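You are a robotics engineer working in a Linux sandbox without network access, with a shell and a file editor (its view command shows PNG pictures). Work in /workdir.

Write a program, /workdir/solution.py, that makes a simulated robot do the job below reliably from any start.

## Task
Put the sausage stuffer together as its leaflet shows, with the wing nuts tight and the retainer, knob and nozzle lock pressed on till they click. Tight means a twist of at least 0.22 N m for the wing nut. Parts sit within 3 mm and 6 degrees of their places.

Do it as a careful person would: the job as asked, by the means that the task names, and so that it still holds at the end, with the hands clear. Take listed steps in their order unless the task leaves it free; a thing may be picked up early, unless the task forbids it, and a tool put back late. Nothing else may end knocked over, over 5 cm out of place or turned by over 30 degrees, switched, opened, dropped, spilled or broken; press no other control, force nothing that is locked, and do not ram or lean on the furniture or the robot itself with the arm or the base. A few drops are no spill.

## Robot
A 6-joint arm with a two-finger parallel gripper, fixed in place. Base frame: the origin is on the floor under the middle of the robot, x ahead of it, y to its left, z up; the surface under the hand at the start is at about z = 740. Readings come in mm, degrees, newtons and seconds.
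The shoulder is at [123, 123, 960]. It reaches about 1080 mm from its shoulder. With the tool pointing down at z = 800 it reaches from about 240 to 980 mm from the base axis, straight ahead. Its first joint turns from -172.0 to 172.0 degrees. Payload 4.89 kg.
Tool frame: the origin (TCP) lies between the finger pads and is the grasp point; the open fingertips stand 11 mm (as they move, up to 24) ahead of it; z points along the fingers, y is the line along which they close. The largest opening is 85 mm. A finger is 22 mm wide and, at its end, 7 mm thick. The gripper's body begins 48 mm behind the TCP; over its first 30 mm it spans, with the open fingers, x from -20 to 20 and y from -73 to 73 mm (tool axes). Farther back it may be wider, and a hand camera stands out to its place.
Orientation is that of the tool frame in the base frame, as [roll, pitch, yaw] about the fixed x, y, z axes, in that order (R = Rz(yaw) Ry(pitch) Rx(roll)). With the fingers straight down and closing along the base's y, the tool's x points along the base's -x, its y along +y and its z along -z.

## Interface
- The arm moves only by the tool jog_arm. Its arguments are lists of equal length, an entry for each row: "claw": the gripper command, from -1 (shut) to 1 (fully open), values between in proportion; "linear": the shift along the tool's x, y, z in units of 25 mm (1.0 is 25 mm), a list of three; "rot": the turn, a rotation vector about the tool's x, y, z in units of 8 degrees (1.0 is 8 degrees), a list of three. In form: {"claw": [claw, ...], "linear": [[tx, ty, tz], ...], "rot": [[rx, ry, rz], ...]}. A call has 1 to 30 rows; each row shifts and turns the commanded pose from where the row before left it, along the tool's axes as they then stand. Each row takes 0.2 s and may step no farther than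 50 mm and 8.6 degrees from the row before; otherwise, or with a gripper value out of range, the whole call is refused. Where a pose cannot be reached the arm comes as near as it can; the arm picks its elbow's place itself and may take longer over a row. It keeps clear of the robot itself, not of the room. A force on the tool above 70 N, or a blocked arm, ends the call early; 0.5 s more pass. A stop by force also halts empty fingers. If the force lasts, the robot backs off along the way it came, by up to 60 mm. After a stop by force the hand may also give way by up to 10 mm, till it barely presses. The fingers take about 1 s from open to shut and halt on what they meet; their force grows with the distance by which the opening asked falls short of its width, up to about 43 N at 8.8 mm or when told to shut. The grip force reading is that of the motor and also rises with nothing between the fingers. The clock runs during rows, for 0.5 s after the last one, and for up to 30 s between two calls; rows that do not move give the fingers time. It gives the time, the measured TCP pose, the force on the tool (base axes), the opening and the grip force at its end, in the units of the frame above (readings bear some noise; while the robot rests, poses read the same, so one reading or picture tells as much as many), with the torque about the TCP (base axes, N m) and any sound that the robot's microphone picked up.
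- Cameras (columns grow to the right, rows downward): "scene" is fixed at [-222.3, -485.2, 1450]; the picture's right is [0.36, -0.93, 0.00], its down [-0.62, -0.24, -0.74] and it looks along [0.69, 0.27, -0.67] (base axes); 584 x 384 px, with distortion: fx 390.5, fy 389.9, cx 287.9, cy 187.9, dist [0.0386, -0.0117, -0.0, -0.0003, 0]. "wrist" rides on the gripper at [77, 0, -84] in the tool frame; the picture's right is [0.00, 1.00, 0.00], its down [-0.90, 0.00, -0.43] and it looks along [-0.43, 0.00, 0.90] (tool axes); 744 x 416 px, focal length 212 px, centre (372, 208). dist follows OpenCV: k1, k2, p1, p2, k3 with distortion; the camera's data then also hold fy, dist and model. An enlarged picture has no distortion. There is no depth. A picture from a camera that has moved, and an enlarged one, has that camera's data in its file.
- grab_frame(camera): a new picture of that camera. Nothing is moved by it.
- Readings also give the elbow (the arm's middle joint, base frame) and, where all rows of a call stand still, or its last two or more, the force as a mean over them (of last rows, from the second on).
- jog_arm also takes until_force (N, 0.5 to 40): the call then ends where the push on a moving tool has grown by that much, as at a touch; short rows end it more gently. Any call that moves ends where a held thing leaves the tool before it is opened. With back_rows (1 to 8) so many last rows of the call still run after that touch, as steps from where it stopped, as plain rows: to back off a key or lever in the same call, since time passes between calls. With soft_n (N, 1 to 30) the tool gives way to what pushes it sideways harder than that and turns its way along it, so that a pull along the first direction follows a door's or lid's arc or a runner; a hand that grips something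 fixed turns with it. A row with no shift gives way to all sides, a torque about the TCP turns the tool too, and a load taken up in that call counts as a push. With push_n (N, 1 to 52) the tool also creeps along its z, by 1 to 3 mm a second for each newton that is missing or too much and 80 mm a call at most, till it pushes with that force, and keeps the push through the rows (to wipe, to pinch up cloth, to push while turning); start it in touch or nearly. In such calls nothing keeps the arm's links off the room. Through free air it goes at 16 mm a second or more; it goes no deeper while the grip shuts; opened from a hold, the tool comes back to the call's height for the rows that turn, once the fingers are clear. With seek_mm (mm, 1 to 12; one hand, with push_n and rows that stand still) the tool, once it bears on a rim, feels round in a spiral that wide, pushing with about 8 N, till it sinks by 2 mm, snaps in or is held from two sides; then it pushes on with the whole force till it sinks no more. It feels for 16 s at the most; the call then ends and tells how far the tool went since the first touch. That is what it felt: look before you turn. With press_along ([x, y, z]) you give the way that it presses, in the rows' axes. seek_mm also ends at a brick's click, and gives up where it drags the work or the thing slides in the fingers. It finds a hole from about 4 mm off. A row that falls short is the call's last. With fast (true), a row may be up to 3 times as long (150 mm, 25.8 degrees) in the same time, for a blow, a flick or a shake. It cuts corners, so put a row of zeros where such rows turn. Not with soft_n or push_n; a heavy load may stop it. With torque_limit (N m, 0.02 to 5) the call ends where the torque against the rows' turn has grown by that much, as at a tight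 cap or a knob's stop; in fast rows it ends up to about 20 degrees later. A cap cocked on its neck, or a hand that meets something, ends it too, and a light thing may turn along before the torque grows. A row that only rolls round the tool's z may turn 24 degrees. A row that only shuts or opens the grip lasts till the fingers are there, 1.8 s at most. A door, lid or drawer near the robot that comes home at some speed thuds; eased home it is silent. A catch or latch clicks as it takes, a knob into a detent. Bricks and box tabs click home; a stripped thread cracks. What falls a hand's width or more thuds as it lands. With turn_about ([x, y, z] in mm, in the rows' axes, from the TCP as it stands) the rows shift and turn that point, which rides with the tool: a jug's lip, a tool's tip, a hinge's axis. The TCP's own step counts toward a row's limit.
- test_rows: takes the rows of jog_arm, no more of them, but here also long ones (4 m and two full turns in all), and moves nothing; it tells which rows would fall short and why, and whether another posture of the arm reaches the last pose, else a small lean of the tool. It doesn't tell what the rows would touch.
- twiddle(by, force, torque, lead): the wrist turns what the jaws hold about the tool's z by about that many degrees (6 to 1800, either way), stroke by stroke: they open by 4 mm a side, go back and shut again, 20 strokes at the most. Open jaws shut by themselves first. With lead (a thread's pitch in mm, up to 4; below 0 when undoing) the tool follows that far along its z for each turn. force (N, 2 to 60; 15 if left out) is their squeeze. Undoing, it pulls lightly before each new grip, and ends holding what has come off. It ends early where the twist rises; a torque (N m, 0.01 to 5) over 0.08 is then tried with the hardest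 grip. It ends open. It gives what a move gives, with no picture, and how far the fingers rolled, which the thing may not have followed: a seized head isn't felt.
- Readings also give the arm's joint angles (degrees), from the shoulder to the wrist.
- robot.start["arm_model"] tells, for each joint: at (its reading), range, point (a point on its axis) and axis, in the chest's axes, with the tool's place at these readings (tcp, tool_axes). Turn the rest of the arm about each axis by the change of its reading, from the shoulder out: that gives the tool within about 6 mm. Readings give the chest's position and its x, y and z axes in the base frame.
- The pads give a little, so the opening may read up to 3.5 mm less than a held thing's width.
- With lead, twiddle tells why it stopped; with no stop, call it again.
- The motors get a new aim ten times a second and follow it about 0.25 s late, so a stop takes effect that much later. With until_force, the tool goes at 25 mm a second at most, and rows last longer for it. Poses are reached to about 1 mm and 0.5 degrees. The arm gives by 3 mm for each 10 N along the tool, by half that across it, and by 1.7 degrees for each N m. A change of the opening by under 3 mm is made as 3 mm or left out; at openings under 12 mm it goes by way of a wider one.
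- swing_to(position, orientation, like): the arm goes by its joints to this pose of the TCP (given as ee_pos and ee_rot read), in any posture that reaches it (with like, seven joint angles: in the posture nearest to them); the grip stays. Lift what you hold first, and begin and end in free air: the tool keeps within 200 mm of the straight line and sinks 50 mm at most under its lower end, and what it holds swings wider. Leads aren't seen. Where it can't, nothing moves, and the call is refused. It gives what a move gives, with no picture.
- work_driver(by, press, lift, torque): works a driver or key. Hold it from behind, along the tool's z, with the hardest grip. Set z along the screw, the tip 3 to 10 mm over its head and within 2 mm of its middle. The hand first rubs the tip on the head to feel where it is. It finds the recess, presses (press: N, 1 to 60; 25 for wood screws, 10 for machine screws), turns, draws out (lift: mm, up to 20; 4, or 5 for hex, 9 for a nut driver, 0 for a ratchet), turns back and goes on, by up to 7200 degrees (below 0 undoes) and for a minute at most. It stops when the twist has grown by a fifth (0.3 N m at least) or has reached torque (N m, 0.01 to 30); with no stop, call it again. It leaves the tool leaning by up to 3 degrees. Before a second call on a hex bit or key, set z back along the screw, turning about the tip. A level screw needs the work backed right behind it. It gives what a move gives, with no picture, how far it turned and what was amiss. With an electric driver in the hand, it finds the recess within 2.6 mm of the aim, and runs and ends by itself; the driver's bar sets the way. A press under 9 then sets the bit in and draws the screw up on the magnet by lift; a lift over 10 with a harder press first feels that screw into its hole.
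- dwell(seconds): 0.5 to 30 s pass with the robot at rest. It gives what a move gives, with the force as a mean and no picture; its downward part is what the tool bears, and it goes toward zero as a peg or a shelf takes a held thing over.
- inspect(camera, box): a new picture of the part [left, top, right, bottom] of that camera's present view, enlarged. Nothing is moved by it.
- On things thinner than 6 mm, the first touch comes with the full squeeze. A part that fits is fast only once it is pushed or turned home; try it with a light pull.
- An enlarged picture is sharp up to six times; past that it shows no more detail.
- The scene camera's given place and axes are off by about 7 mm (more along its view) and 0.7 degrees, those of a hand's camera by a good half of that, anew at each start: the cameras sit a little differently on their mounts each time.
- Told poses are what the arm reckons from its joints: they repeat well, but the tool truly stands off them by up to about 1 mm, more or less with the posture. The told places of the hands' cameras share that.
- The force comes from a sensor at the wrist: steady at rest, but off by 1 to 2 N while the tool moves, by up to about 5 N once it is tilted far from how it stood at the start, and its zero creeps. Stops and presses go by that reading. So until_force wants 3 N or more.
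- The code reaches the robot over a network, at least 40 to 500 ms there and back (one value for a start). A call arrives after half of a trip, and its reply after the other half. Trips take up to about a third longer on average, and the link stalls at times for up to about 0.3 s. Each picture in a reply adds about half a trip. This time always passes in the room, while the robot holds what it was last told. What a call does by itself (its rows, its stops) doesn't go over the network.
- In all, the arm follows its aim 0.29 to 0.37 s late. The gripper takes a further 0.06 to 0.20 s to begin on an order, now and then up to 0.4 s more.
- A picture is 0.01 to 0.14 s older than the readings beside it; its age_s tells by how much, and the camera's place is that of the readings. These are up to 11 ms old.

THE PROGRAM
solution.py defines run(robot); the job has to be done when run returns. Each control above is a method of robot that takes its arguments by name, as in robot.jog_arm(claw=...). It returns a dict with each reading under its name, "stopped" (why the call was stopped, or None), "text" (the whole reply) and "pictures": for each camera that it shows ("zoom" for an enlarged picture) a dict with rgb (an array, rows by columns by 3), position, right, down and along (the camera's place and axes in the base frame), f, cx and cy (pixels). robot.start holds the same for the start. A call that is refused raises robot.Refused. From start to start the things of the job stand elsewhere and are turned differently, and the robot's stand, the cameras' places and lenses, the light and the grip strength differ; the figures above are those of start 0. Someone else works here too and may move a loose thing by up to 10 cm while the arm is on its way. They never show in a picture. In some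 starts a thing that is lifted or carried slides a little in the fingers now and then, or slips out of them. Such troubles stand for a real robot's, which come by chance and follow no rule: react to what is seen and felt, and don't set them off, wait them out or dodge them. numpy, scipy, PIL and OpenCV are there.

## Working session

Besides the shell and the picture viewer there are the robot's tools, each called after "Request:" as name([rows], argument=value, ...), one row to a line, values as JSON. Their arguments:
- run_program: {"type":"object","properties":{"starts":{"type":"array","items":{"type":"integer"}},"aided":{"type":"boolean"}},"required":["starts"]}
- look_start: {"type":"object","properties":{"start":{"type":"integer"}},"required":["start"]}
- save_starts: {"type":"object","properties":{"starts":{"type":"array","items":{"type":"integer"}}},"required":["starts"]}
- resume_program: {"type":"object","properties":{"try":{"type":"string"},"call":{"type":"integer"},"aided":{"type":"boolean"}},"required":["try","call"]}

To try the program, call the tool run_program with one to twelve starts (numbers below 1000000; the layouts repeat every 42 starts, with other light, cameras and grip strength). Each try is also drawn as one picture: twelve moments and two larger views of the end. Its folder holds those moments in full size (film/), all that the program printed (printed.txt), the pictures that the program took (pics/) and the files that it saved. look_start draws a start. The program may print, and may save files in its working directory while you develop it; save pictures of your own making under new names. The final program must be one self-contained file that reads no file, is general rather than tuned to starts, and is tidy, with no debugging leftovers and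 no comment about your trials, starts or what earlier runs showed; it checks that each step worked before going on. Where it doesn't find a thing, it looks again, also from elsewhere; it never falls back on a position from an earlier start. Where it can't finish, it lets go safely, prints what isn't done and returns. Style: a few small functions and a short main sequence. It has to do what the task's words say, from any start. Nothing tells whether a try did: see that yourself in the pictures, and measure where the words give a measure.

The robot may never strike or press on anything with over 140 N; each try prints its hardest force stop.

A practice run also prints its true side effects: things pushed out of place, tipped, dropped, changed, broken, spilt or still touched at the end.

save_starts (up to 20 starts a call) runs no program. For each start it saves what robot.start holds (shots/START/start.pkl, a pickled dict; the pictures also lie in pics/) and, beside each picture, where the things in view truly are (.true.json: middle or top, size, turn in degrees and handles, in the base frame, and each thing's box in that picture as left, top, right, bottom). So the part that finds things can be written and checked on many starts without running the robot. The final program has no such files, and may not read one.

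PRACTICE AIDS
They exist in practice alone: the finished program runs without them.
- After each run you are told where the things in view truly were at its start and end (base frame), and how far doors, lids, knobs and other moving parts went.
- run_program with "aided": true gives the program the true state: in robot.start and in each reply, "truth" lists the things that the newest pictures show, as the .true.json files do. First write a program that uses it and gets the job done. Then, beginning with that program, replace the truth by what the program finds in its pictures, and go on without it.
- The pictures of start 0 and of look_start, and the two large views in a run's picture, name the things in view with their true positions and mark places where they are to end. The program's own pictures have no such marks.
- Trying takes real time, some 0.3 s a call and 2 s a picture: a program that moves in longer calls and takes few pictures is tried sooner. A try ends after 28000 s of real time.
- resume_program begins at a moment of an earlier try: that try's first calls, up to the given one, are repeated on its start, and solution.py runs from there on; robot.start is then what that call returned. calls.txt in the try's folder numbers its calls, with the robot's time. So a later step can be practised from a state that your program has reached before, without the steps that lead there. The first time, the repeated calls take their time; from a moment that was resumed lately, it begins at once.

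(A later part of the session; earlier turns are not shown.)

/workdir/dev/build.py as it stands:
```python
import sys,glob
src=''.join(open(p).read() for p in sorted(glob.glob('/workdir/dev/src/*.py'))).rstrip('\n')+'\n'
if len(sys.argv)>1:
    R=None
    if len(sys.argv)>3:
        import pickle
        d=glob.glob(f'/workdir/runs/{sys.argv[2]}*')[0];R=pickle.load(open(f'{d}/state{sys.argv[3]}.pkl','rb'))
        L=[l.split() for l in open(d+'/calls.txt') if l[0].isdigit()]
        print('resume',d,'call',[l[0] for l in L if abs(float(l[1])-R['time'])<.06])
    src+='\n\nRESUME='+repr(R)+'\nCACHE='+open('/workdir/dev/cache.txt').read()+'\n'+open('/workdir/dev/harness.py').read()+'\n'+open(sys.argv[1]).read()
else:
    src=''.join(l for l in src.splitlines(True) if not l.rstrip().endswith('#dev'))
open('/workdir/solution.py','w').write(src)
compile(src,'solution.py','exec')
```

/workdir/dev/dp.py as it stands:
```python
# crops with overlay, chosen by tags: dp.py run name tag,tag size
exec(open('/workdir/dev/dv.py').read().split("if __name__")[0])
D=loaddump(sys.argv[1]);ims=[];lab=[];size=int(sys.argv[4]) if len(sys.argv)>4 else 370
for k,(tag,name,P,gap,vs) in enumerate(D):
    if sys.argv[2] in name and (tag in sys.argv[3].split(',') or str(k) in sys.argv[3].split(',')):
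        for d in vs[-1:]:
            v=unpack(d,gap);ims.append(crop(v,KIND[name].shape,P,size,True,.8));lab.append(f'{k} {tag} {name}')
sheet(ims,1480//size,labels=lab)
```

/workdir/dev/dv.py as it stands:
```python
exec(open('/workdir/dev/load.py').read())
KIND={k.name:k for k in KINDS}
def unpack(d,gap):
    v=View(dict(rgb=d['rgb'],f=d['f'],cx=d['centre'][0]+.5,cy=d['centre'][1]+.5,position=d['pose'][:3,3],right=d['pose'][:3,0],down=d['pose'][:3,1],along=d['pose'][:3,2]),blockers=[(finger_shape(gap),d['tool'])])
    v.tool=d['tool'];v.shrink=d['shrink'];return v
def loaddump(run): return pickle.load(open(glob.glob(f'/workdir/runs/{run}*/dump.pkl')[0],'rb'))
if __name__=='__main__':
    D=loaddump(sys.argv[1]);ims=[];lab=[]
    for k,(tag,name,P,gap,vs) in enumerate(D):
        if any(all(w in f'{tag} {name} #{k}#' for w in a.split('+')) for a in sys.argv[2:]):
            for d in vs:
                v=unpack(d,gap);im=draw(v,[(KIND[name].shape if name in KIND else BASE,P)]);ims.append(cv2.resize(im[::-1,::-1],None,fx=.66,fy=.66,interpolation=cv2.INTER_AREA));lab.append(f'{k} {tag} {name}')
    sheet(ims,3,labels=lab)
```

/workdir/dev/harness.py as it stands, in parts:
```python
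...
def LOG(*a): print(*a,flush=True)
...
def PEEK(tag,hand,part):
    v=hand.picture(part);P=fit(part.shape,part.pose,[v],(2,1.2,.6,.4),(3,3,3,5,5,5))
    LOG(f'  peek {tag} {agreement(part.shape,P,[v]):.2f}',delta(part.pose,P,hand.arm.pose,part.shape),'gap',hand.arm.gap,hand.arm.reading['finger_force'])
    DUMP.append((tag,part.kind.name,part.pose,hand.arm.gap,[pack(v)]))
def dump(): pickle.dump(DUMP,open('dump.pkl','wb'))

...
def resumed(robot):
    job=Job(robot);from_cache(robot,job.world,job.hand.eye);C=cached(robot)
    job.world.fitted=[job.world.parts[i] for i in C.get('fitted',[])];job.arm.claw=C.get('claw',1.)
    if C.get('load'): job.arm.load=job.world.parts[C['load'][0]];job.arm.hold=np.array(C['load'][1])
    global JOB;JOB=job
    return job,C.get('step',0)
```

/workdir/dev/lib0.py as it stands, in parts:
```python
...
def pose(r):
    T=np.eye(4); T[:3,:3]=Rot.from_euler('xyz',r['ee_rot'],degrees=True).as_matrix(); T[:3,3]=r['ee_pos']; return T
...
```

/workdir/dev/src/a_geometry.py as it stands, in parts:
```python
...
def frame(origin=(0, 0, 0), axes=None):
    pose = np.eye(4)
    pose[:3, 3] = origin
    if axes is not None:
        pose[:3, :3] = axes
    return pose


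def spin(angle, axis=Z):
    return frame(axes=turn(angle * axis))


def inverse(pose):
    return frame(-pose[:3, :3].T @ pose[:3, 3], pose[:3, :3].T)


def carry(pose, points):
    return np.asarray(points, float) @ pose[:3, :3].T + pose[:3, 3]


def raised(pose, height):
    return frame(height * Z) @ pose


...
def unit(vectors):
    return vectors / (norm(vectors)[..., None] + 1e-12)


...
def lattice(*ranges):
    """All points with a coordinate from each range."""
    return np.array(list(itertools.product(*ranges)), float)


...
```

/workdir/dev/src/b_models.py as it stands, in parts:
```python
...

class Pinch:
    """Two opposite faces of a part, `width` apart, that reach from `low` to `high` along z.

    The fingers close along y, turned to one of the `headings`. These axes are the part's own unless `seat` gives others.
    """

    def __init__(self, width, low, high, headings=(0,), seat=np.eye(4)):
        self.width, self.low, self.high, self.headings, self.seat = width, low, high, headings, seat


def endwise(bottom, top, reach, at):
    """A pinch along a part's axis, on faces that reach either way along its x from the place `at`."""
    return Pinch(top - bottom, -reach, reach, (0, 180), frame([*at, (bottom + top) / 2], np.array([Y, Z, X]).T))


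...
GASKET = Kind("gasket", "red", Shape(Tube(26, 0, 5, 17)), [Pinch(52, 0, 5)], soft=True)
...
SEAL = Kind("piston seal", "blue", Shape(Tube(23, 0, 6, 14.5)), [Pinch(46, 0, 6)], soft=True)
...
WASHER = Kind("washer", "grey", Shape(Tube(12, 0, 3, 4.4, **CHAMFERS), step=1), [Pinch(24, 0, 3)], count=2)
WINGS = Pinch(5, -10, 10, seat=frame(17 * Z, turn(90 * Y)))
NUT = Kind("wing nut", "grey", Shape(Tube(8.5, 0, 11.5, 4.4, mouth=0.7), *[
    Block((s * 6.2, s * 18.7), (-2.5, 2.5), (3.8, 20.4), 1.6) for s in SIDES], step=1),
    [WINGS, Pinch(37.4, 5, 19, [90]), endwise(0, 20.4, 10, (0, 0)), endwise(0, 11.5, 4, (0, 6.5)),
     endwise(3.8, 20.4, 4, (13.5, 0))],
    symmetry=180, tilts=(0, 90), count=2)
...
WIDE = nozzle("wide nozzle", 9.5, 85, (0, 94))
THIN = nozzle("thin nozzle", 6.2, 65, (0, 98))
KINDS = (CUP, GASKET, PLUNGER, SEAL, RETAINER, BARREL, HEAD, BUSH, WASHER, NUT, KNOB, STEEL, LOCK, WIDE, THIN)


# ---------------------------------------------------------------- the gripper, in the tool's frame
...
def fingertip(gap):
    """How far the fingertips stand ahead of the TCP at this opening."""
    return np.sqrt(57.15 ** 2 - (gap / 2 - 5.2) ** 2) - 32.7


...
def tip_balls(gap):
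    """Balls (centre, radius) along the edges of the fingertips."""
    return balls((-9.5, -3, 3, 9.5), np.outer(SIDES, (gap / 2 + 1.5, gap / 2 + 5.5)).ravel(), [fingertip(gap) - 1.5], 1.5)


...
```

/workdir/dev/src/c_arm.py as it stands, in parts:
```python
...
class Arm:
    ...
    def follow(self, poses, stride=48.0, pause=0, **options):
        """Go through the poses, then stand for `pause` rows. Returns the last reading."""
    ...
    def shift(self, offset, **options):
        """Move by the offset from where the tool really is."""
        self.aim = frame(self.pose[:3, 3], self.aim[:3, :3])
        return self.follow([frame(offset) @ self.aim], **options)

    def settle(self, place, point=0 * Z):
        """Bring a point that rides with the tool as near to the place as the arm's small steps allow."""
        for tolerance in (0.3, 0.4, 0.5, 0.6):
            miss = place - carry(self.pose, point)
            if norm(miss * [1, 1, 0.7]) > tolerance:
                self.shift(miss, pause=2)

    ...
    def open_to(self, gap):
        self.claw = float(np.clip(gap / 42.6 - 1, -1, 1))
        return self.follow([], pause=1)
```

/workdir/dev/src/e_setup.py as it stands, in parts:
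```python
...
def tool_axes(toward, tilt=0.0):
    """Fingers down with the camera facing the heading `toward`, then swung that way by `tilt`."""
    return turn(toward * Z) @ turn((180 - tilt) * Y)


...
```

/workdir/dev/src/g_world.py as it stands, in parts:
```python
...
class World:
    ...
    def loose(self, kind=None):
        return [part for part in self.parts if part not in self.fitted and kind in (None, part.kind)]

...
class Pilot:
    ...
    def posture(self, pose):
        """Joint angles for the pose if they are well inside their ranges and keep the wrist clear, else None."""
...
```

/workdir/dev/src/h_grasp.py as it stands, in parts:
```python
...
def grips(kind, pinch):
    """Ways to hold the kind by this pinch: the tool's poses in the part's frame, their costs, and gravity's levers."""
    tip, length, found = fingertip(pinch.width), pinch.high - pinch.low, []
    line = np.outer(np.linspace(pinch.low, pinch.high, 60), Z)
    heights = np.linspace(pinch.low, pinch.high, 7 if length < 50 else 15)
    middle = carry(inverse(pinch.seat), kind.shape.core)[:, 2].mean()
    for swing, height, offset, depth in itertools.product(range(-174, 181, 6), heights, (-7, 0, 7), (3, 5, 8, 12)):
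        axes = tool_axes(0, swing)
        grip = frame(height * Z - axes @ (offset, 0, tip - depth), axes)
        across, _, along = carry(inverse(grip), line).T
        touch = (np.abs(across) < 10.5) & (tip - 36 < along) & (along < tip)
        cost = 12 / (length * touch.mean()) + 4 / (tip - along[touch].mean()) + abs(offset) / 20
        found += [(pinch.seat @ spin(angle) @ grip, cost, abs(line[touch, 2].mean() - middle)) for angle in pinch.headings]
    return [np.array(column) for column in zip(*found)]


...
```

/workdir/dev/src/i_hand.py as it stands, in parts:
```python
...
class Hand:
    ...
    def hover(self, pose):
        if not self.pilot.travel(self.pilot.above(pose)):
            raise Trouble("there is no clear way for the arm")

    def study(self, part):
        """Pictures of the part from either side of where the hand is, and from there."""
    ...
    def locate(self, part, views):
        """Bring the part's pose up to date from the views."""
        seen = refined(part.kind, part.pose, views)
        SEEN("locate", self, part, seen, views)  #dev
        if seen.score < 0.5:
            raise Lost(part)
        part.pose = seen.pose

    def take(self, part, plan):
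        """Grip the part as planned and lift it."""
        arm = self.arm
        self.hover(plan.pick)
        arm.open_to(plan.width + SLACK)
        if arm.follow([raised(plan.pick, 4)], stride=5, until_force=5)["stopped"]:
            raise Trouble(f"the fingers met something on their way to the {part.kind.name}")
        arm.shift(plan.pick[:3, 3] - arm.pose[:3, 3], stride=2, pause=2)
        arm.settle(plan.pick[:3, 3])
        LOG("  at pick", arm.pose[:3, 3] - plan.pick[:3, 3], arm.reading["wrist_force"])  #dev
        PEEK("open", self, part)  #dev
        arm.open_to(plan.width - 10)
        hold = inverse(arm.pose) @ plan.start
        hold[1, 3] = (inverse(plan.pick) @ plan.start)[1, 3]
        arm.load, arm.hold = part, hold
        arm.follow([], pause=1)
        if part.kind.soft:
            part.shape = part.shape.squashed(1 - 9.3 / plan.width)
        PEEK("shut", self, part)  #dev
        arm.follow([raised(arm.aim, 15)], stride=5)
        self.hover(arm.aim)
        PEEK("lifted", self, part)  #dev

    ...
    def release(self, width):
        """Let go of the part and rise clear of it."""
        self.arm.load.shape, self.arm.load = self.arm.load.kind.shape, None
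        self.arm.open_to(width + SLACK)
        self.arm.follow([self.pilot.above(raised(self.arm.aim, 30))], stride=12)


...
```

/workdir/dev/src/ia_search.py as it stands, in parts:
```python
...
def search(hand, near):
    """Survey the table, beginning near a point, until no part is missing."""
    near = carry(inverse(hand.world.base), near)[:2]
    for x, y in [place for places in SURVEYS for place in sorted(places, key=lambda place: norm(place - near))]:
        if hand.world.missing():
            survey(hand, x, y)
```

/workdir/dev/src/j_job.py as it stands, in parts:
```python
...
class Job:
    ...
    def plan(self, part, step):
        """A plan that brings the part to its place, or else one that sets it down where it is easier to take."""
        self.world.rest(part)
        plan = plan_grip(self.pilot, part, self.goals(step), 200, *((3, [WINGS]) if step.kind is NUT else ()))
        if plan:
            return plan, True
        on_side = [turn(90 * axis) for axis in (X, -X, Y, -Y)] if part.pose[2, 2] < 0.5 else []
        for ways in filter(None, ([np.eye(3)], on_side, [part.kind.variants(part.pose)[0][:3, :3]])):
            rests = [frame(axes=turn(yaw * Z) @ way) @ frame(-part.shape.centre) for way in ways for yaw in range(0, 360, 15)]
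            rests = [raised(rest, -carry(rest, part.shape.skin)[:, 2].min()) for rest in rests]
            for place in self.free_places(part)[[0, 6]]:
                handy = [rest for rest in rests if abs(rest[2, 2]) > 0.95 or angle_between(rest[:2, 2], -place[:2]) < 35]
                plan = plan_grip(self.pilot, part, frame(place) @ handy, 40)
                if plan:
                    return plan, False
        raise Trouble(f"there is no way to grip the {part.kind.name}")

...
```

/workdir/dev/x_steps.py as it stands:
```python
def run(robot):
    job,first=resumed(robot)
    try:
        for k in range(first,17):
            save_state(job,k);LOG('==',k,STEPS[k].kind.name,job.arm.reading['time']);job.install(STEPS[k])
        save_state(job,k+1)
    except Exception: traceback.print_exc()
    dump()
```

View /workdir/dev/m.png

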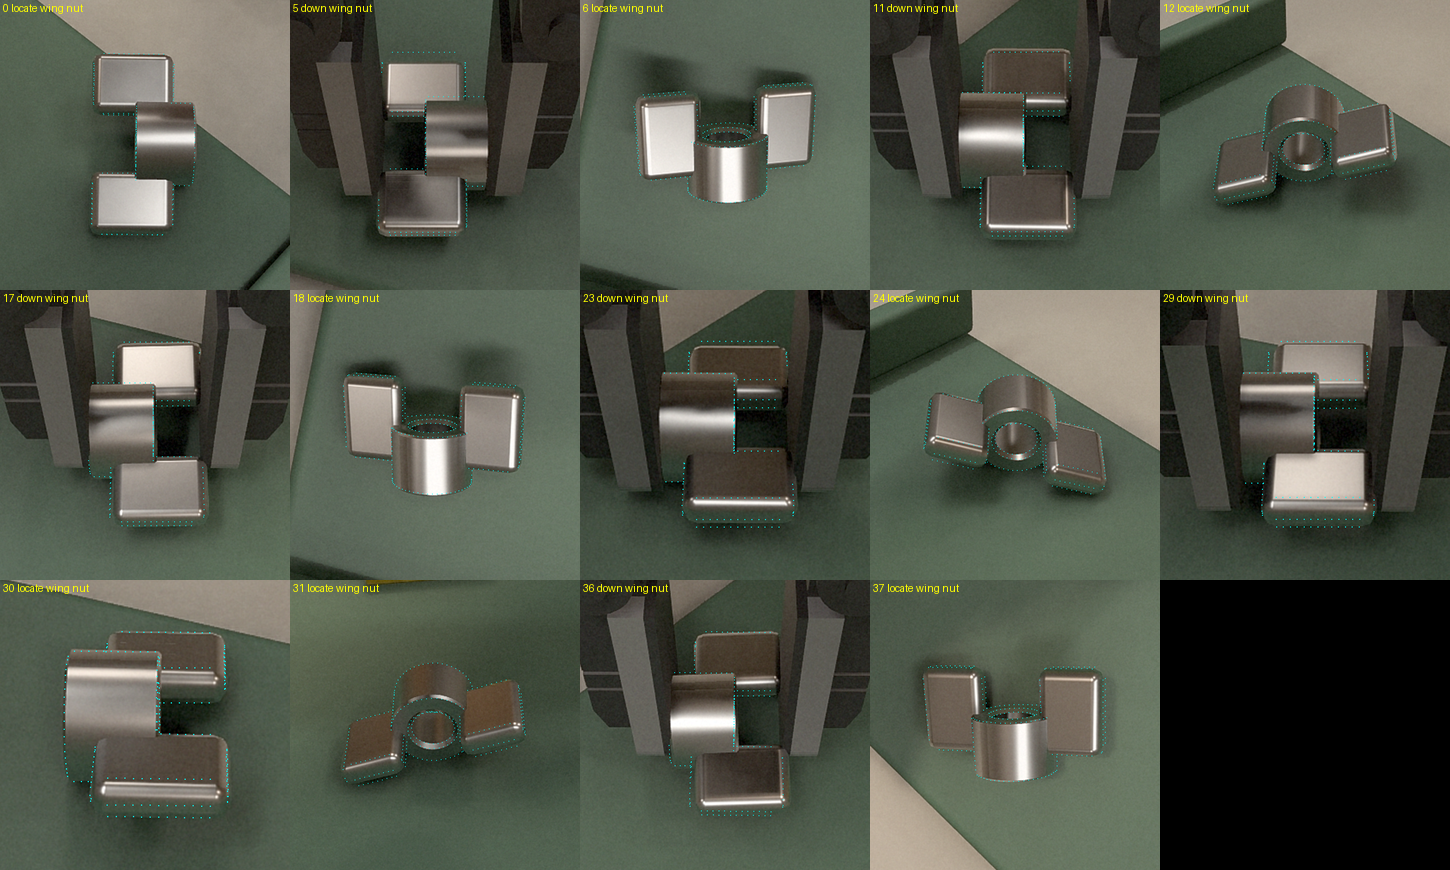

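```bash
cd /workdir/dev; cat > x_nut.py <<'EOF'
def run(robot):
    job,first=resumed(robot);hand,arm,world=job.hand,job.arm,job.world
    try:
        part=world.loose(NUT)[1]
        for tilt,lean,zc in ((0,0,12),(30,0,9),(45,0,11),(45,8,11),(30,8,9)):
            if part.pose[2,2]>.5: LOG('upright');break
            hand.hover(frame(part.centre+40*Z,tool_axes(-45)));arm.open_to(85)
            try: hand.locate(part,hand.study(part))
            except Lost:
                world.parts.remove(part);search(hand,part.centre);part=world.loose(NUT)[1]
                hand.hover(frame(part.centre+40*Z,tool_axes(-45)));hand.locate(part,hand.study(part))
            if part.pose[2,2]>.5: LOG('upright');break
            a=unit(part.pose[:3,2]*[1,1,0]);w=part.pose[:3,0];roll=np.degrees(np.arcsin(w[2]))
            h=unit(np.cross(Z,a));h*=np.sign(h@w)*np.sign(roll)   # towards raised wing
            y=h*np.cos(np.radians(lean))+Z*np.sin(np.radians(lean));down=-unit(np.cross(a,y))*np.sign(np.cross(a,y)[2])
            z=down*np.cos(np.radians(tilt))-a*np.sin(np.radians(tilt))
            best=None
            for s in (1,-1):
                R=np.array([np.cross(s*y,z),s*y,z]).T;corner=np.array([11*np.sign(R[2,0])*-1 if tilt else 0,0,fingertip(36.5)])
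                P=frame(carry(part.pose,(0,0,zc))+8*down-R@corner,R)
                if hand.pilot.posture(P) is not None and (best is None or R[2,0]>best[2,0]): best=P
            LOG('trial',tilt,lean,'roll',round(roll,1))
            hand.hover(raised(best,10));arm.open_to(43);arm.follow([raised(best,6)],stride=5,pause=2);arm.settle(raised(best,6)[:3,3])
            r=arm.follow([raised(arm.aim,-9)],stride=1,until_force=3);LOG('  touch',arm.pose[:3,3]-best[:3,3],r['wrist_force'],r['stopped'])
            PEEK('open',hand,part)
            for g in (39.5,36,33,27): r=arm.open_to(g);LOG('   ',g,arm.gap,r['finger_force'],r['wrist_force'])
            PEEK('shut',hand,part)
            arm.load,arm.hold=part,inverse(arm.pose)@part.pose;low=arm.pose
            r=arm.follow([raised(arm.aim,15)],stride=3,pause=25);LOG('  lifted',arm.gap,r['finger_force'],r['stopped'])
            PEEK('lifted',hand,part)
            arm.follow([raised(low,1)],stride=2,until_force=4);hand.release(37)
    except Exception: traceback.print_exc()
    dump()
EOF
python build.py x_nut.py 015 10
```

```text
resume /workdir/runs/015_start0 call ['576']
```

Request:
resume_program(try="015_start0", call=576, aided=true)

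```text
start 0: the program ran to its end; ended at 1040 s after 152 calls; force stops 0; side effects: none; picture: runs/018_start0/film.png
truly, at the start (base frame, mm): outlet cup middle [748.0, -74.0, 774.0], turned -136.0 degrees; gasket middle [785.0, 117.0, 760.0], turned -136.0 degrees; plunger middle [827.0, -154.0, 839.0], turned -136.0 degrees; piston seal middle [724.0, 58.0, 761.0], turned -136.0 degrees; barrel middle [885.0, -28.0, 810.0], turned -135.0 degrees; cross head middle [838.0, 32.0, 756.0], turned 37.0 degrees; guide bush middle [363.0, -566.0, 760.0], turned -63.0 degrees; washer middle [367.0, -282.0, 759.0], turned -137.0 degrees; washer middle [316.0, -330.0, 759.0], turned -137.0 degrees; steel nozzle middle [168.0, -470.0, 752.0], turned 50.0 degrees; wide nozzle middle [445.0, -457.0, 792.0], turned 70.0 degrees; thin nozzle middle [396.0, -359.0, 782.0], turned -142.0 degrees; retainer disc middle [679.0, 14.0, 755.0], turned -120.0 degrees; wing nut middle [553.0, -442.0, 758.0], turned -94.0 degrees; wing nut middle [363.0, -425.0, 758.0], turned 49.0 degrees; palm knob middle [493.0, -496.0, 768.0], turned 31.0 degrees
truly, at the end (base frame, mm): outlet cup middle [619.0, -265.0, 779.0], turned -136.0 degrees; barrel middle [629.0, -276.0, 852.0], turned -52.0 degrees; steel nozzle middle [168.0, -470.0, 752.0], turned 50.0 degrees; wide nozzle middle [445.0, -457.0, 792.0], turned 71.0 degrees; thin nozzle middle [396.0, -359.0, 782.0], turned -142.0 degrees; wing nut middle [359.0, -431.0, 758.0], turned 48.0 degrees; nozzle lock middle [290.0, -371.0, 758.0], turned 57.0 degrees; nozzle board middle [387.0, -435.0, 753.0], turned -137.0 degrees; stuffer base middle [611.0, -257.0, 841.0], turned -135.0 degrees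; stuffer leaflet middle [780.0, -427.0, 873.0], turned -135.0 degrees
row 9: the force on the tool changed by as much as was asked; the commanded pose now lies on the row's line, as far along as the tool got
  peek open 0.85 [-0.58  0.64  0.96  0.46  1.02 -0.81] gap 42.9 0.1
    39.5 40.0 0.5 [1.0, -0.7, 1.7]
    36 37.7 40.6 [0.4, 0.1, 3.7]
    33 37.7 22.7 [0.6, -0.1, 3.6]
    27 37.7 42.1 [0.3, -0.2, 3.8]
  peek shut 0.82 [-1.29  0.05  1.51  0.03  1.58 -0.04] gap 37.7 42.1
  lifted 37.7 41.6 None
  peek lifted 0.81 [-2.1   0.63  2.05  0.69 -0.77 -1.24] gap 37.7 41.6
  locate wing nut 0.83 moved [-0.38 -0.03 -1.29] tilt 90.7 at [296.85 -91.44   2.59]
trial 45 0 roll 18.3
  touch [0.65 0.26 4.59] [1.3, -0.5, 0.8] stopped in row 3: the force on the tool changed by as much as was asked; the commanded pose now lies on the row's line, as far along as the tool got
  peek open 0.87 [-0.19  0.65 -0.16  0.28 -0.99 -0.29] gap 42.9 0.0
    39.5 40.0 0.1 [1.3, 0.0, 0.6]
    36 36.0 0.3 [1.0, -0.3, 0.8]
    33 32.5 2.2 [1.9, 0.9, 3.6]
    27 26.4 9.2 [2.9, 2.6, 10.5]
  peek shut 0.62 [ 1.5  -0.54 -1.15  0.87  2.7  -0.91] gap 26.4 9.2
  lifted 26.4 6.4 None
  peek lifted 0.61 [ 0.48 -0.34 -0.23  0.89 -0.37 -0.91] gap 26.4 6.4
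  locate wing nut 0.81 moved [-4.06 -3.32 -5.  ] tilt 91.5 at [302.47 -91.52   2.79]
trial 45 8 roll 17.3
  touch [ 0.29 -0.05  3.1 ] [1.0, 0.3, 1.6] stopped in row 6: the force on the tool changed by as much as was asked; the commanded pose now lies on the row's line, as far along as the tool got
  peek open 0.88 [ 1.11 -0.01 -1.65  0.68  2.03 -0.71] gap 43.5 0.1
    39.5 39.7 0.1 [0.9, -0.1, 1.3]
    36 38.3 20.2 [1.1, -0.2, 1.2]
    33 38.3 20.5 [0.9, 0.1, 1.1]
    27 38.3 40.5 [1.0, 0.1, 1.2]
  peek shut 0.82 [-1.21 -0.3   0.69  0.45 -0.95 -0.47] gap 38.3 40.5
  lifted 38.3 41.6 None
  peek lifted 0.84 [-3.33  0.3   4.23  0.07  1.09 -0.07] gap 38.3 41.6
  locate wing nut 0.82 moved [ 0.39 -0.01 -0.89] tilt 91.0 at [301.94 -90.54   2.7 ]
trial 30 8 roll 17.9
  touch [ 0.12 -0.14  2.79] [0.0, -0.2, 1.8] stopped in row 6: the force on the tool changed by as much as was asked; the commanded pose now lies on the row's line, as far along as the tool got
  peek open 0.84 [ 0.48 -0.12 -1.18  0.21  0.26 -0.37] gap 42.9 0.0
    39.5 40.0 0.3 [-0.1, -0.1, 1.9]
    36 38.3 20.4 [0.3, -0.3, 1.5]
    33 38.3 21.0 [0.1, -0.3, 1.2]
    27 38.3 41.1 [0.4, -0.3, 1.5]
  peek shut 0.85 [-0.24  0.23 -0.19  0.01 -0.27 -0.01] gap 38.3 41.1
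  lifted 38.3 41.2 None
  peek lifted 0.86 [ 1.68  0.01 -2.37  0.03 -2.01 -0.05] gap 38.3 41.2
```

```bash
cd /workdir/dev; cut -c -110 ../runs/018_start0/printed.txt | head -16; python dp.py 018 nut open,lifted 290
```

```text
  locate wing nut 0.84 moved [-1.79 -1.9   0.49] tilt 90.9 at [297.05 -92.13   3.08]
trial 0 0 roll 17.9
  touch [-0.23  0.57 -1.38] [-0.1, 0.7, 0.5] stopped in row 9: the force on the tool changed by as much as was
  peek open 0.85 [ 0.46  0.39 -0.42 -0.01  0.08 -0.98] gap 43.5 0.4
    39.5 39.7 0.9 [0.5, 0.9, 1.0]
    36 46.1 0.2 [-0.1, 0.1, 0.1]
    33 37.7 16.8 [-0.4, 0.4, 2.8]
    27 37.7 41.0 [-0.2, 0.2, 2.8]
  peek shut 0.77 [-2.39 -0.1   3.15  0.03 -1.21  1.37] gap 37.7 41.0
  lifted 37.7 41.1 None
  peek lifted 0.85 [-2.43 -0.05  3.15  0.03 -0.67  1.76] gap 37.7 41.1
  locate wing nut 0.83 moved [ 0.58 -0.51 -1.66] tilt 90.8 at [296.65 -91.79   2.4 ]
trial 30 0 roll 17.9
  touch [-0.02  0.38 -0.7 ] [1.2, -0.3, 0.9] stopped in row 9: the force on the tool changed by as much as was
  peek open 0.85 [-0.58  0.64  0.96  0.46  1.02 -0.81] gap 42.9 0.1
    39.5 40.0 0.5 [1.0, -0.7, 1.7]
```

View /workdir/dev/m.png

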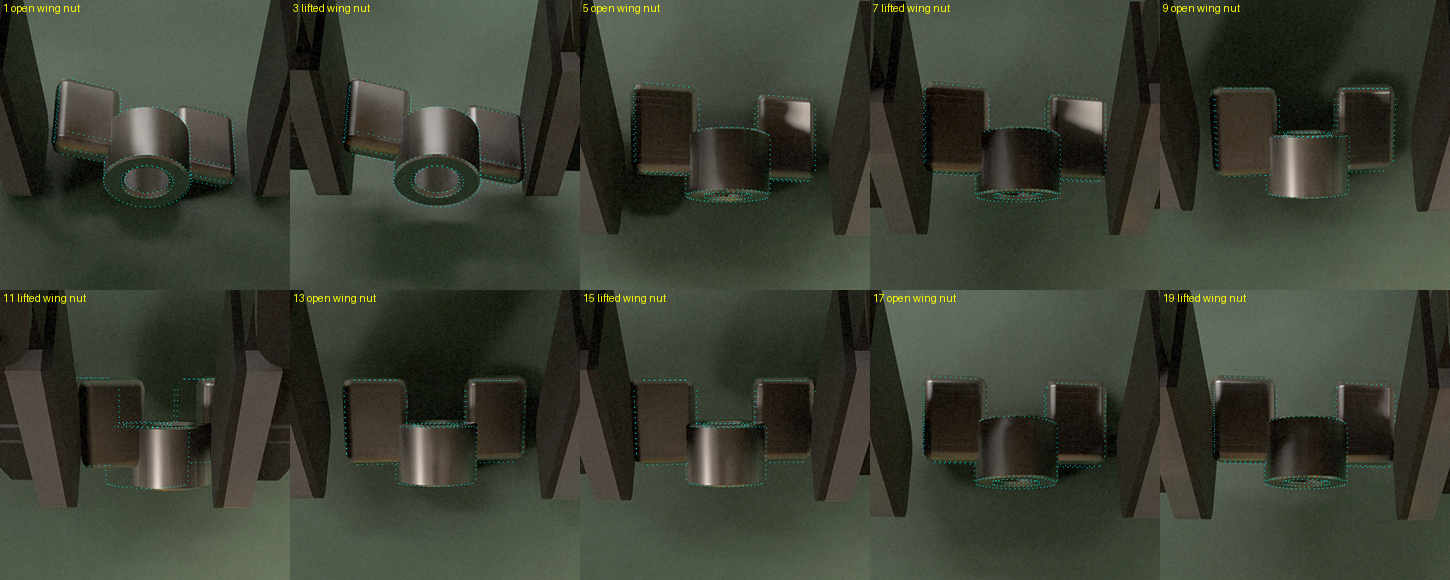

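```bash
cd /workdir/dev; export OMP_NUM_THREADS=1
python - <<'EOF'
p='src/b_models.py';s=open(p).read()
a=s.index("class Pinch");b=s.index("def endwise")
s=s[:a]+'''class Pinch:
    """Two opposite faces of a part, `width` apart, that reach from `low` to `high` along z.

    The fingers close along y, turned to one of the `headings`, and touch `skew` to either side of the z axis.
    These axes are the part's own unless `seat` gives others.
    """

    def __init__(self, width, low, high, headings=(0,), seat=np.eye(4), skew=0):
        self.width, self.low, self.high, self.headings, self.seat, self.skew = width, low, high, headings, seat, skew


'''+s[b:]
s=s.replace('''    [WINGS, Pinch(37.4, 5, 19, [90]), endwise(0, 20.4, 10, (0, 0)), endwise(0, 11.5, 4, (0, 6.5)),
     endwise(3.8, 20.4, 4, (13.5, 0))],''','''    [WINGS, Pinch(38, 4, 20, (81, 90, 99), skew=1), Pinch(38, 4, 20, (72, 108), skew=3.5),
     endwise(0, 20.4, 10, (0, 0)), endwise(0, 11.5, 4, (0, 6.5)), endwise(3.8, 20.4, 4, (13.5, 0))],''')
open(p,'w').write(s)
p='src/h_grasp.py';s=open(p).read()
a=s.index("    line = np.outer");b=s.index("    return [np.array(column)")
s=s[:a]+'''    lines = lattice((-pinch.skew, pinch.skew), [0], np.linspace(pinch.low, pinch.high, 60)).reshape(2, -1, 3)
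    heights = np.linspace(pinch.low, pinch.high, 7 if length < 50 else 15)
    depths = range(4, 9) if pinch.skew else (3, 5, 8, 12)
    middle = carry(inverse(pinch.seat), kind.shape.core)[:, 2].mean()
    for swing, height, offset, depth in itertools.product(range(-174, 181, 6), heights, (-7, 0, 7), depths):
        axes = tool_axes(0, swing)
        grip = frame(height * Z - axes @ (offset, 0, tip - depth), axes)
        across, _, along = np.moveaxis(carry(inverse(grip), lines), 2, 0)
        touch = (np.abs(across) < 10.5) & (tip - 36 < along) & (along < tip)
        if touch.any(1).all():
            cost = 12 / (length * touch.mean(1).min()) + 4 / (tip - along[touch].mean()) + abs(offset) / 20
            lever = abs(lines[touch, 2].mean() - middle)
            found += [(pinch.seat @ spin(angle) @ grip, cost, lever) for angle in pinch.headings]
'''+s[b:]
open(p,'w').write(s)
p='src/j_job.py';s=open(p).read()
s=s.replace("if part.pose[2, 2] < 0.5 else []","if part.pose[2, 2] < -0.3 else []")
open(p,'w').write(s)
p='src/i_hand.py';s=open(p).read()
s=s.replace('''        LOG("  at pick"''','''        spare = carry(plan.pick, tip_balls(plan.width)[:, :3])[:, 2].min() - 1.5 - carry(part.pose, part.shape.skin)[:, 2].min()
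        if part.kind in SLIGHT and -0.5 < spare < 4:
            arm.shift(-(spare + 3) * Z, stride=1, until_force=4)
        LOG("  at pick", round(spare, 1)'''+' '*0).replace('round(spare, 1), arm.pose','round(spare, 1), arm.pose')
open(p,'w').write(s)
p='src/b_models.py';s=open(p).read()
s=s.replace('''LOCK, WIDE, THIN)
''','''LOCK, WIDE, THIN)
SLIGHT = (GASKET, SEAL, WASHER, NUT)
''')
open(p,'w').write(s)
EOF
grep -n "at pick" src/i_hand.py
(timeout 280 python t22.py nut 0 1 2 3 4 & timeout 280 python t22.py nut 5 6 7 8 9 > /tmp/o; wait; cat /tmp/o) | grep -v ' D '| cut -c 17-; python build.py x_steps.py 015 10
```

```text
49:        LOG("  at pick", round(spare, 1), arm.pose[:3, 3] - plan.pick[:3, 3], arm.reading["wrist_force"])  #dev

  4.1s r cost  8.2 w 38.0 parttilt  92 pick  38 lean  -6 place  54 cam  -81 high origin in tool [-7.   0.  28.9] tips over foot 0.8
  0.6s r cost  7.1 w 38.0 parttilt  93 pick  27 lean   2 place  66 cam  -75 high origin in tool [-11.3  -0.   25.9] tips over foot 1.6

  0.4s r cost  7.8 w 38.0 parttilt  91 pick  61 lean   7 place  30 cam  -48 low  origin in tool [ 1.7  0.  31.8] tips over foot 0.7
  0.6s r cost 12.6 w 38.0 parttilt  93 pick  51 lean  -5 place  42 cam   42 high origin in tool [-6.4  0.  33.6] tips over foot 1.7

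  0.6s r cost  7.4 w 38.0 parttilt  91 pick  25 lean   2 place  66 cam  108 high origin in tool [-11.3  -0.   24.9] tips over foot 0.8
  1.4s r cost  2.7 w 38.0 parttilt  91 pick   1 lean  -0 place   1 cam  -74      origin in tool [-4.  -0.  17.8] tips over foot 3.3
  0.5s r cost  6.3 w 38.0 parttilt  91 pick  61 lean   0 place  30 cam  -48 low  origin in tool [ 1.7  0.  30.8] tips over foot 1.8

  0.8s r cost  7.2 w 38.0 parttilt 136 pick   2 lean  -0 place  48 cam  -60 high origin in tool [-16.8   0.    7.9] tips over foot 1.1
  0.5s r cost  5.6 w 38.0 parttilt  90 pick  60 lean  -0 place  30 cam  -45 low  origin in tool [ 0.3  0.  30.5] tips over foot 3.1

  0.9s r cost  2.3 w 11.5 parttilt  89 pick   7 lean   1 place   7 cam  -38 high origin in tool [-6.3 -5.7 23.8] tips over foot 7.3
  0.7s r cost  6.2 w 38.0 parttilt  89 pick  23 lean  -1 place  66 cam  -87 high origin in tool [-13.4   0.   24.7] tips over foot 1.0
  2.1s r cost  2.0 w 20.4 parttilt  92 pick   3 lean  -2 place   3 cam  -40      origin in tool [ -0.  -10.2  19.2] tips over foot 2.6
  0.5s r cost  6.2 w 38.0 parttilt  92 pick  56 lean   3 place  36 cam  -45 low  origin in tool [ 1.6 -0.  30.6] tips over foot 2.3

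  5.1s r cost  2.3 w 38.0 parttilt  93 pick   3 lean  -1 place   3 cam  -54      origin in tool [-14.6   0.   17.2] tips over foot 3.4
  0.4s r cost  6.1 w 38.0 parttilt  93 pick  57 lean   1 place  36 cam  -45 low  origin in tool [ 3.2 -0.  30.8] tips over foot 1.6
  0.5s r cost  6.2 w 38.0 parttilt  91 pick  67 lean  -4 place  24 cam  -45 low  origin in tool [-1.   0.  31.2] tips over foot 0.1
  1.9s r cost  1.3 w 38.0 parttilt   0 pick   0 lean   0 place   0 cam  -45      origin in tool [ 0.   0.  26.8] tips over foot 4.0
  1.9s r cost  1.3 w 38.0 parttilt   0 pick   0 lean   0 place   0 cam  -45      origin in tool [ 0.   0.  26.8] tips over foot 4.0
  2.3s r cost  1.3 w 38.0 parttilt   0 pick   0 lean   0 place   0 cam  -45      origin in tool [ 0.   0.  26.8] tips over foot 4.0

  0.4s r cost  7.4 w 38.0 parttilt  92 pick  68 lean   5 place  24 cam  -48 low  origin in tool [ 0.1 -0.  31.6] tips over foot -0.5
  0.5s r cost  7.9 w 38.0 parttilt  91 pick  26 lean  -4 place  66 cam   42 high origin in tool [-11.3  -0.   24.9] tips over foot 0.4

  0.8s r cost  9.9 w 38.0 parttilt  80 pick  34 lean  12 place  48 cam  -21 high origin in tool [-7.9 -0.  31.1] tips over foot 1.1
  0.5s r cost  5.9 w 38.0 parttilt  92 pick  56 lean   1 place  36 cam  -51 low  origin in tool [ 3.2  0.  29.8] tips over foot 1.2

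  0.6s r cost  6.3 w 38.0 parttilt  90 pick  24 lean   0 place  66 cam  -33 high origin in tool [-13.4   0.   24.7] tips over foot 0.9
  0.5s r cost  7.5 w 38.0 parttilt  91 pick  49 lean  -5 place  42 cam  -57 low  origin in tool [ 4.6  0.  30.6] tips over foot 1.2

  0.5s r cost  6.4 w 38.0 parttilt  91 pick  49 lean   1 place  42 cam  -57 low  origin in tool [ 6.4 -0.  30.6] tips over foot 1.1
resume /workdir/runs/015_start0 call ['576']
```

Request:
resume_program(try="015_start0", call=576, aided=true)

```text
start 0: the program ran to its end; ended at 949 s after 111 calls; force stops 0; side effects: none; picture: runs/019_start0/film.png
truly, at the start (base frame, mm): outlet cup middle [748.0, -74.0, 774.0], turned -136.0 degrees; gasket middle [785.0, 117.0, 760.0], turned -136.0 degrees; plunger middle [827.0, -154.0, 839.0], turned -136.0 degrees; piston seal middle [724.0, 58.0, 761.0], turned -136.0 degrees; barrel middle [885.0, -28.0, 810.0], turned -135.0 degrees; cross head middle [838.0, 32.0, 756.0], turned 37.0 degrees; guide bush middle [363.0, -566.0, 760.0], turned -63.0 degrees; washer middle [367.0, -282.0, 759.0], turned -137.0 degrees; washer middle [316.0, -330.0, 759.0], turned -137.0 degrees; steel nozzle middle [168.0, -470.0, 752.0], turned 50.0 degrees; wide nozzle middle [445.0, -457.0, 792.0], turned 70.0 degrees; thin nozzle middle [396.0, -359.0, 782.0], turned -142.0 degrees; retainer disc middle [679.0, 14.0, 755.0], turned -120.0 degrees; wing nut middle [553.0, -442.0, 758.0], turned -94.0 degrees; wing nut middle [363.0, -425.0, 758.0], turned 49.0 degrees; palm knob middle [493.0, -496.0, 768.0], turned 31.0 degrees
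truly, at the end (base frame, mm): outlet cup middle [619.0, -265.0, 779.0], turned -136.0 degrees; barrel middle [629.0, -276.0, 852.0], turned -52.0 degrees; steel nozzle middle [168.0, -470.0, 752.0], turned 50.0 degrees; wide nozzle middle [446.0, -457.0, 792.0], turned 70.0 degrees; thin nozzle middle [397.0, -360.0, 782.0], turned -142.0 degrees; wing nut middle [345.0, -416.0, 760.0], turned -167.0 degrees; palm knob middle [494.0, -496.0, 768.0], turned 31.0 degrees; nozzle lock middle [291.0, -371.0, 758.0], turned 57.0 degrees; nozzle board middle [388.0, -435.0, 753.0], turned -137.0 degrees; stuffer base middle [611.0, -257.0, 841.0], turned -135.0 degrees; stuffer leaflet middle [780.0, -427.0, 873.0], turned -135.0 degrees
== 10 wing nut 820.2
  locate wing nut 0.85 moved [-1.41 -2.54 -0.02] tilt 90.2 at [167.39  73.25   3.13]
  plan False 15.2 tilt 24 origin in tool [-18.27   0.    26.89]
  at pick 0.6 [ 0.66 -0.47 -1.7 ] [-1.2, 0.6, 1.0]
  peek open 0.87 [ 0.47  0.05 -0.16  0.12 -0.83  0.28] gap 48.1 0.4
  peek shut 0.44 [ 2.42  0.1  -3.1   2.35 -0.41  5.28] gap 27.5 0.1
  peek lifted 0.33 [ 0.37  0.04 -0.14 -1.46  0.05 -3.29] gap 27.5 0.0
  peek hover 0.14 [-0.05 -0.25 -0.04 -0.24  0.08 -0.55] gap 27.5 0.1
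  lower -0.9 off [-0.04  0.37] [-1.8, -1.5, 2.4] [-0.19, 0.12, -0.11] None None
  peek down 0.17 [-0.15  0.14  0.    0.56 -1.57  1.25] gap 27.5 0.1
  locate wing nut 0.08 moved [-2.06 -7.74 13.42] tilt 26.5 at [396.3   54.92   8.91]
  found 1 wing nut 0.65 [182.  79.   2.] 91
  locate wing nut 0.64 moved [-0.7  -2.36 -0.46] tilt 92.7 at [296.68 -91.02   2.83]
  plan False 6.8 tilt 27 origin in tool [-11.27  -0.    24.89]
  at pick 1.3 [ 0.51  0.13 -2.08] [0.6, -0.5, 1.0]
  peek open 0.83 [ 0.26 -0.17  0.13  0.15  2.99  0.34] gap 48.4 0.3
  peek shut 0.43 [-0.54  0.42  0.55 -0.6  -0.52 -1.36] gap 28.4 0.1
  peek lifted 0.49 [-0.15 -0.23  0.49 -1.11 -0.14 -2.52] gap 28.4 0.1
Traceback (most recent call last):
  File "solution.py", line 1420, in run
    save_state(job,k);LOG('==',k,STEPS[k].kind.name,job.arm.reading['time']);job.install(STEPS[k])
                                                                             ~~~~~~~~~~~^^^^^^^^^^
  File "solution.py", line 1317, in install
    hand.hover(plan.goal @ inverse(arm.hold))
    ~~~~~~~~~~^^^^^^^^^^^^^^^^^^^^^^^^^^^^^^^
  File "solution.py", line 1091, in hover
    raise Trouble("there is no clear way for the arm")
<run_path>.Trouble: there is no clear way for the arm
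```

```bash
cd /workdir/dev; python dp.py 019 nut open,shut 370; grep -n "" ../runs/019_start0/calls.txt | sed -n '590,612p'
```

```text
590:590 840.0 s test_rows
591:591 842.6 s jog_arm
592:592 844.1 s jog_arm
593:593 846.1 s jog_arm
594:594 847.8 s jog_arm
595:595 849.2 s jog_arm
596:596 850.5 s jog_arm
597:597 852.3 s jog_arm
598:598 852.4 s inspect
599:599 854.6 s jog_arm
600:600 855.5 s jog_arm
601:601 855.6 s inspect
602:602 857.1 s jog_arm
603:603 857.2 s test_rows
604:604 859.4 s jog_arm
605:605 859.5 s inspect
606:606 859.9 s test_rows
607:607 866.1 s jog_arm
608:608 866.2 s inspect
609:609 868.8 s jog_arm
610:610 869.0 s inspect
611:611 870.4 s jog_arm
612:612 871.8 s jog_arm
```

View /workdir/dev/m.png

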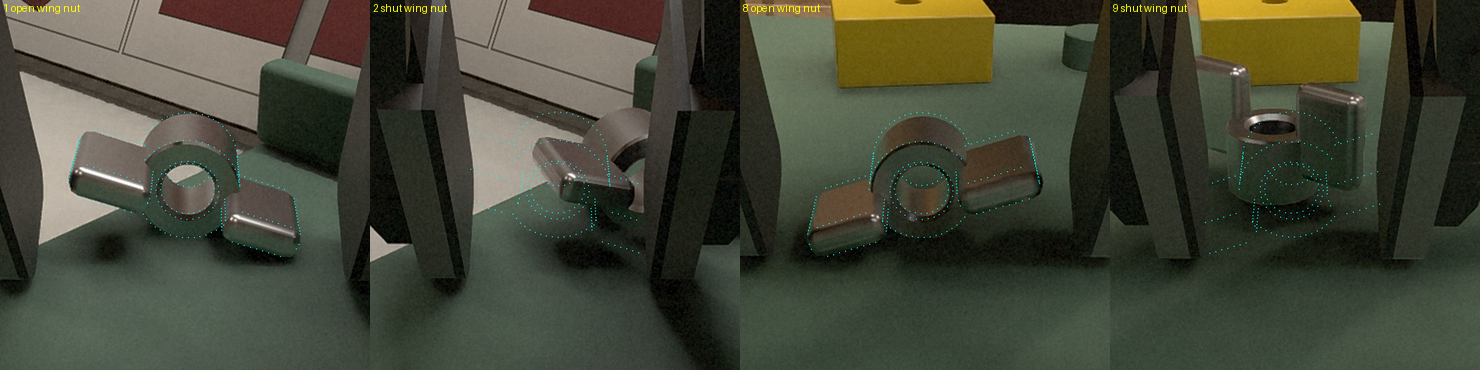

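```bash
cd /workdir/dev; tail -14 ../runs/019_start0/calls.txt; cat > ../solution.py <<'EOF'
import numpy as np, cv2
def run(robot):
    ims=[]
    def pic():
        r=robot.inspect(camera="wrist",box=[292,240,452,330]);ims.append(cv2.resize(r["pictures"]["zoom"]["rgb"][::-1,::-1,::-1],None,fx=.5,fy=.5))
    pic()
    for g in (44.5,41,37.5,34,28):
        r=robot.jog_arm(claw=[g/42.6-1],linear=[[0,0,0]],rot=[[0,0,0]]);print(g,r["finger_gap"],r["finger_force"],r["wrist_force"],r["ee_pos"]);pic()
    cv2.imwrite("m.png",np.vstack([np.hstack(ims[:3]),np.hstack(ims[3:])]))
EOF
```

```text
674 935.1 s jog_arm
675 936.6 s jog_arm
676 938.0 s jog_arm
677 939.3 s jog_arm
678 941.2 s jog_arm
679 941.3 s inspect
680 943.6 s jog_arm
681 945.4 s jog_arm
682 945.4 s inspect
683 946.2 s jog_arm
684 946.4 s test_rows
685 948.5 s jog_arm
686 948.6 s inspect
687 949.0 s test_rows
```

Request:
resume_program(try="019_start0", call=679, aided=true)

```text
start 0: the program ran to its end; ended at 949 s after 11 calls; force stops 0; side effects: stuffer board r is still touched; stuffer nut1 is still touched; picture: runs/020_start0/film.png
truly, at the start (base frame, mm): outlet cup middle [748.0, -74.0, 774.0], turned -136.0 degrees; gasket middle [785.0, 117.0, 760.0], turned -136.0 degrees; plunger middle [827.0, -154.0, 839.0], turned -136.0 degrees; piston seal middle [724.0, 58.0, 761.0], turned -136.0 degrees; barrel middle [885.0, -28.0, 810.0], turned -135.0 degrees; cross head middle [838.0, 32.0, 756.0], turned 37.0 degrees; guide bush middle [363.0, -566.0, 760.0], turned -63.0 degrees; washer middle [367.0, -282.0, 759.0], turned -137.0 degrees; washer middle [316.0, -330.0, 759.0], turned -137.0 degrees; steel nozzle middle [168.0, -470.0, 752.0], turned 50.0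 degrees; wide nozzle middle [445.0, -457.0, 792.0], turned 70.0 degrees; thin nozzle middle [396.0, -359.0, 782.0], turned -142.0 degrees; retainer disc middle [679.0, 14.0, 755.0], turned -120.0 degrees; wing nut middle [553.0, -442.0, 758.0], turned -94.0 degrees; wing nut middle [363.0, -425.0, 758.0], turned 49.0 degrees; palm knob middle [493.0, -496.0, 768.0], turned 31.0 degrees
truly, at the end (base frame, mm): outlet cup middle [619.0, -265.0, 779.0], turned -136.0 degrees; barrel middle [629.0, -276.0, 852.0], turned -52.0 degrees; steel nozzle middle [168.0, -470.0, 752.0], turned 50.0 degrees; wide nozzle middle [446.0, -457.0, 792.0], turned 70.0 degrees; thin nozzle middle [397.0, -359.0, 782.0], turned -142.0 degrees; wing nut middle [362.0, -428.0, 759.0], turned 50.0 degrees; palm knob middle [494.0, -496.0, 768.0], turned 31.0 degrees; nozzle lock middle [291.0, -371.0, 758.0], turned 57.0 degrees; nozzle board middle [388.0, -435.0, 753.0], turned -137.0 degrees; stuffer base middle [611.0, -257.0, 841.0], turned -135.0 degrees; stuffer leaflet middle [780.0, -427.0, 873.0], turned -135.0 degrees
44.5 44.4 0.9 [-0.2, -0.7, 2.3] [370.8, -434.8, 774.4]
41 41.5 1.0 [0.5, -1.9, 3.1] [370.6, -435.2, 774.5]
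37.5 38.0 1.1 [0.4, -1.9, 4.7] [370.4, -435.1, 774.9]
34 37.7 17.4 [0.6, 0.5, 6.9] [370.3, -434.9, 775.1]
28 37.1 39.3 [0.4, -0.3, 4.3] [370.4, -435.0, 775.2]
```

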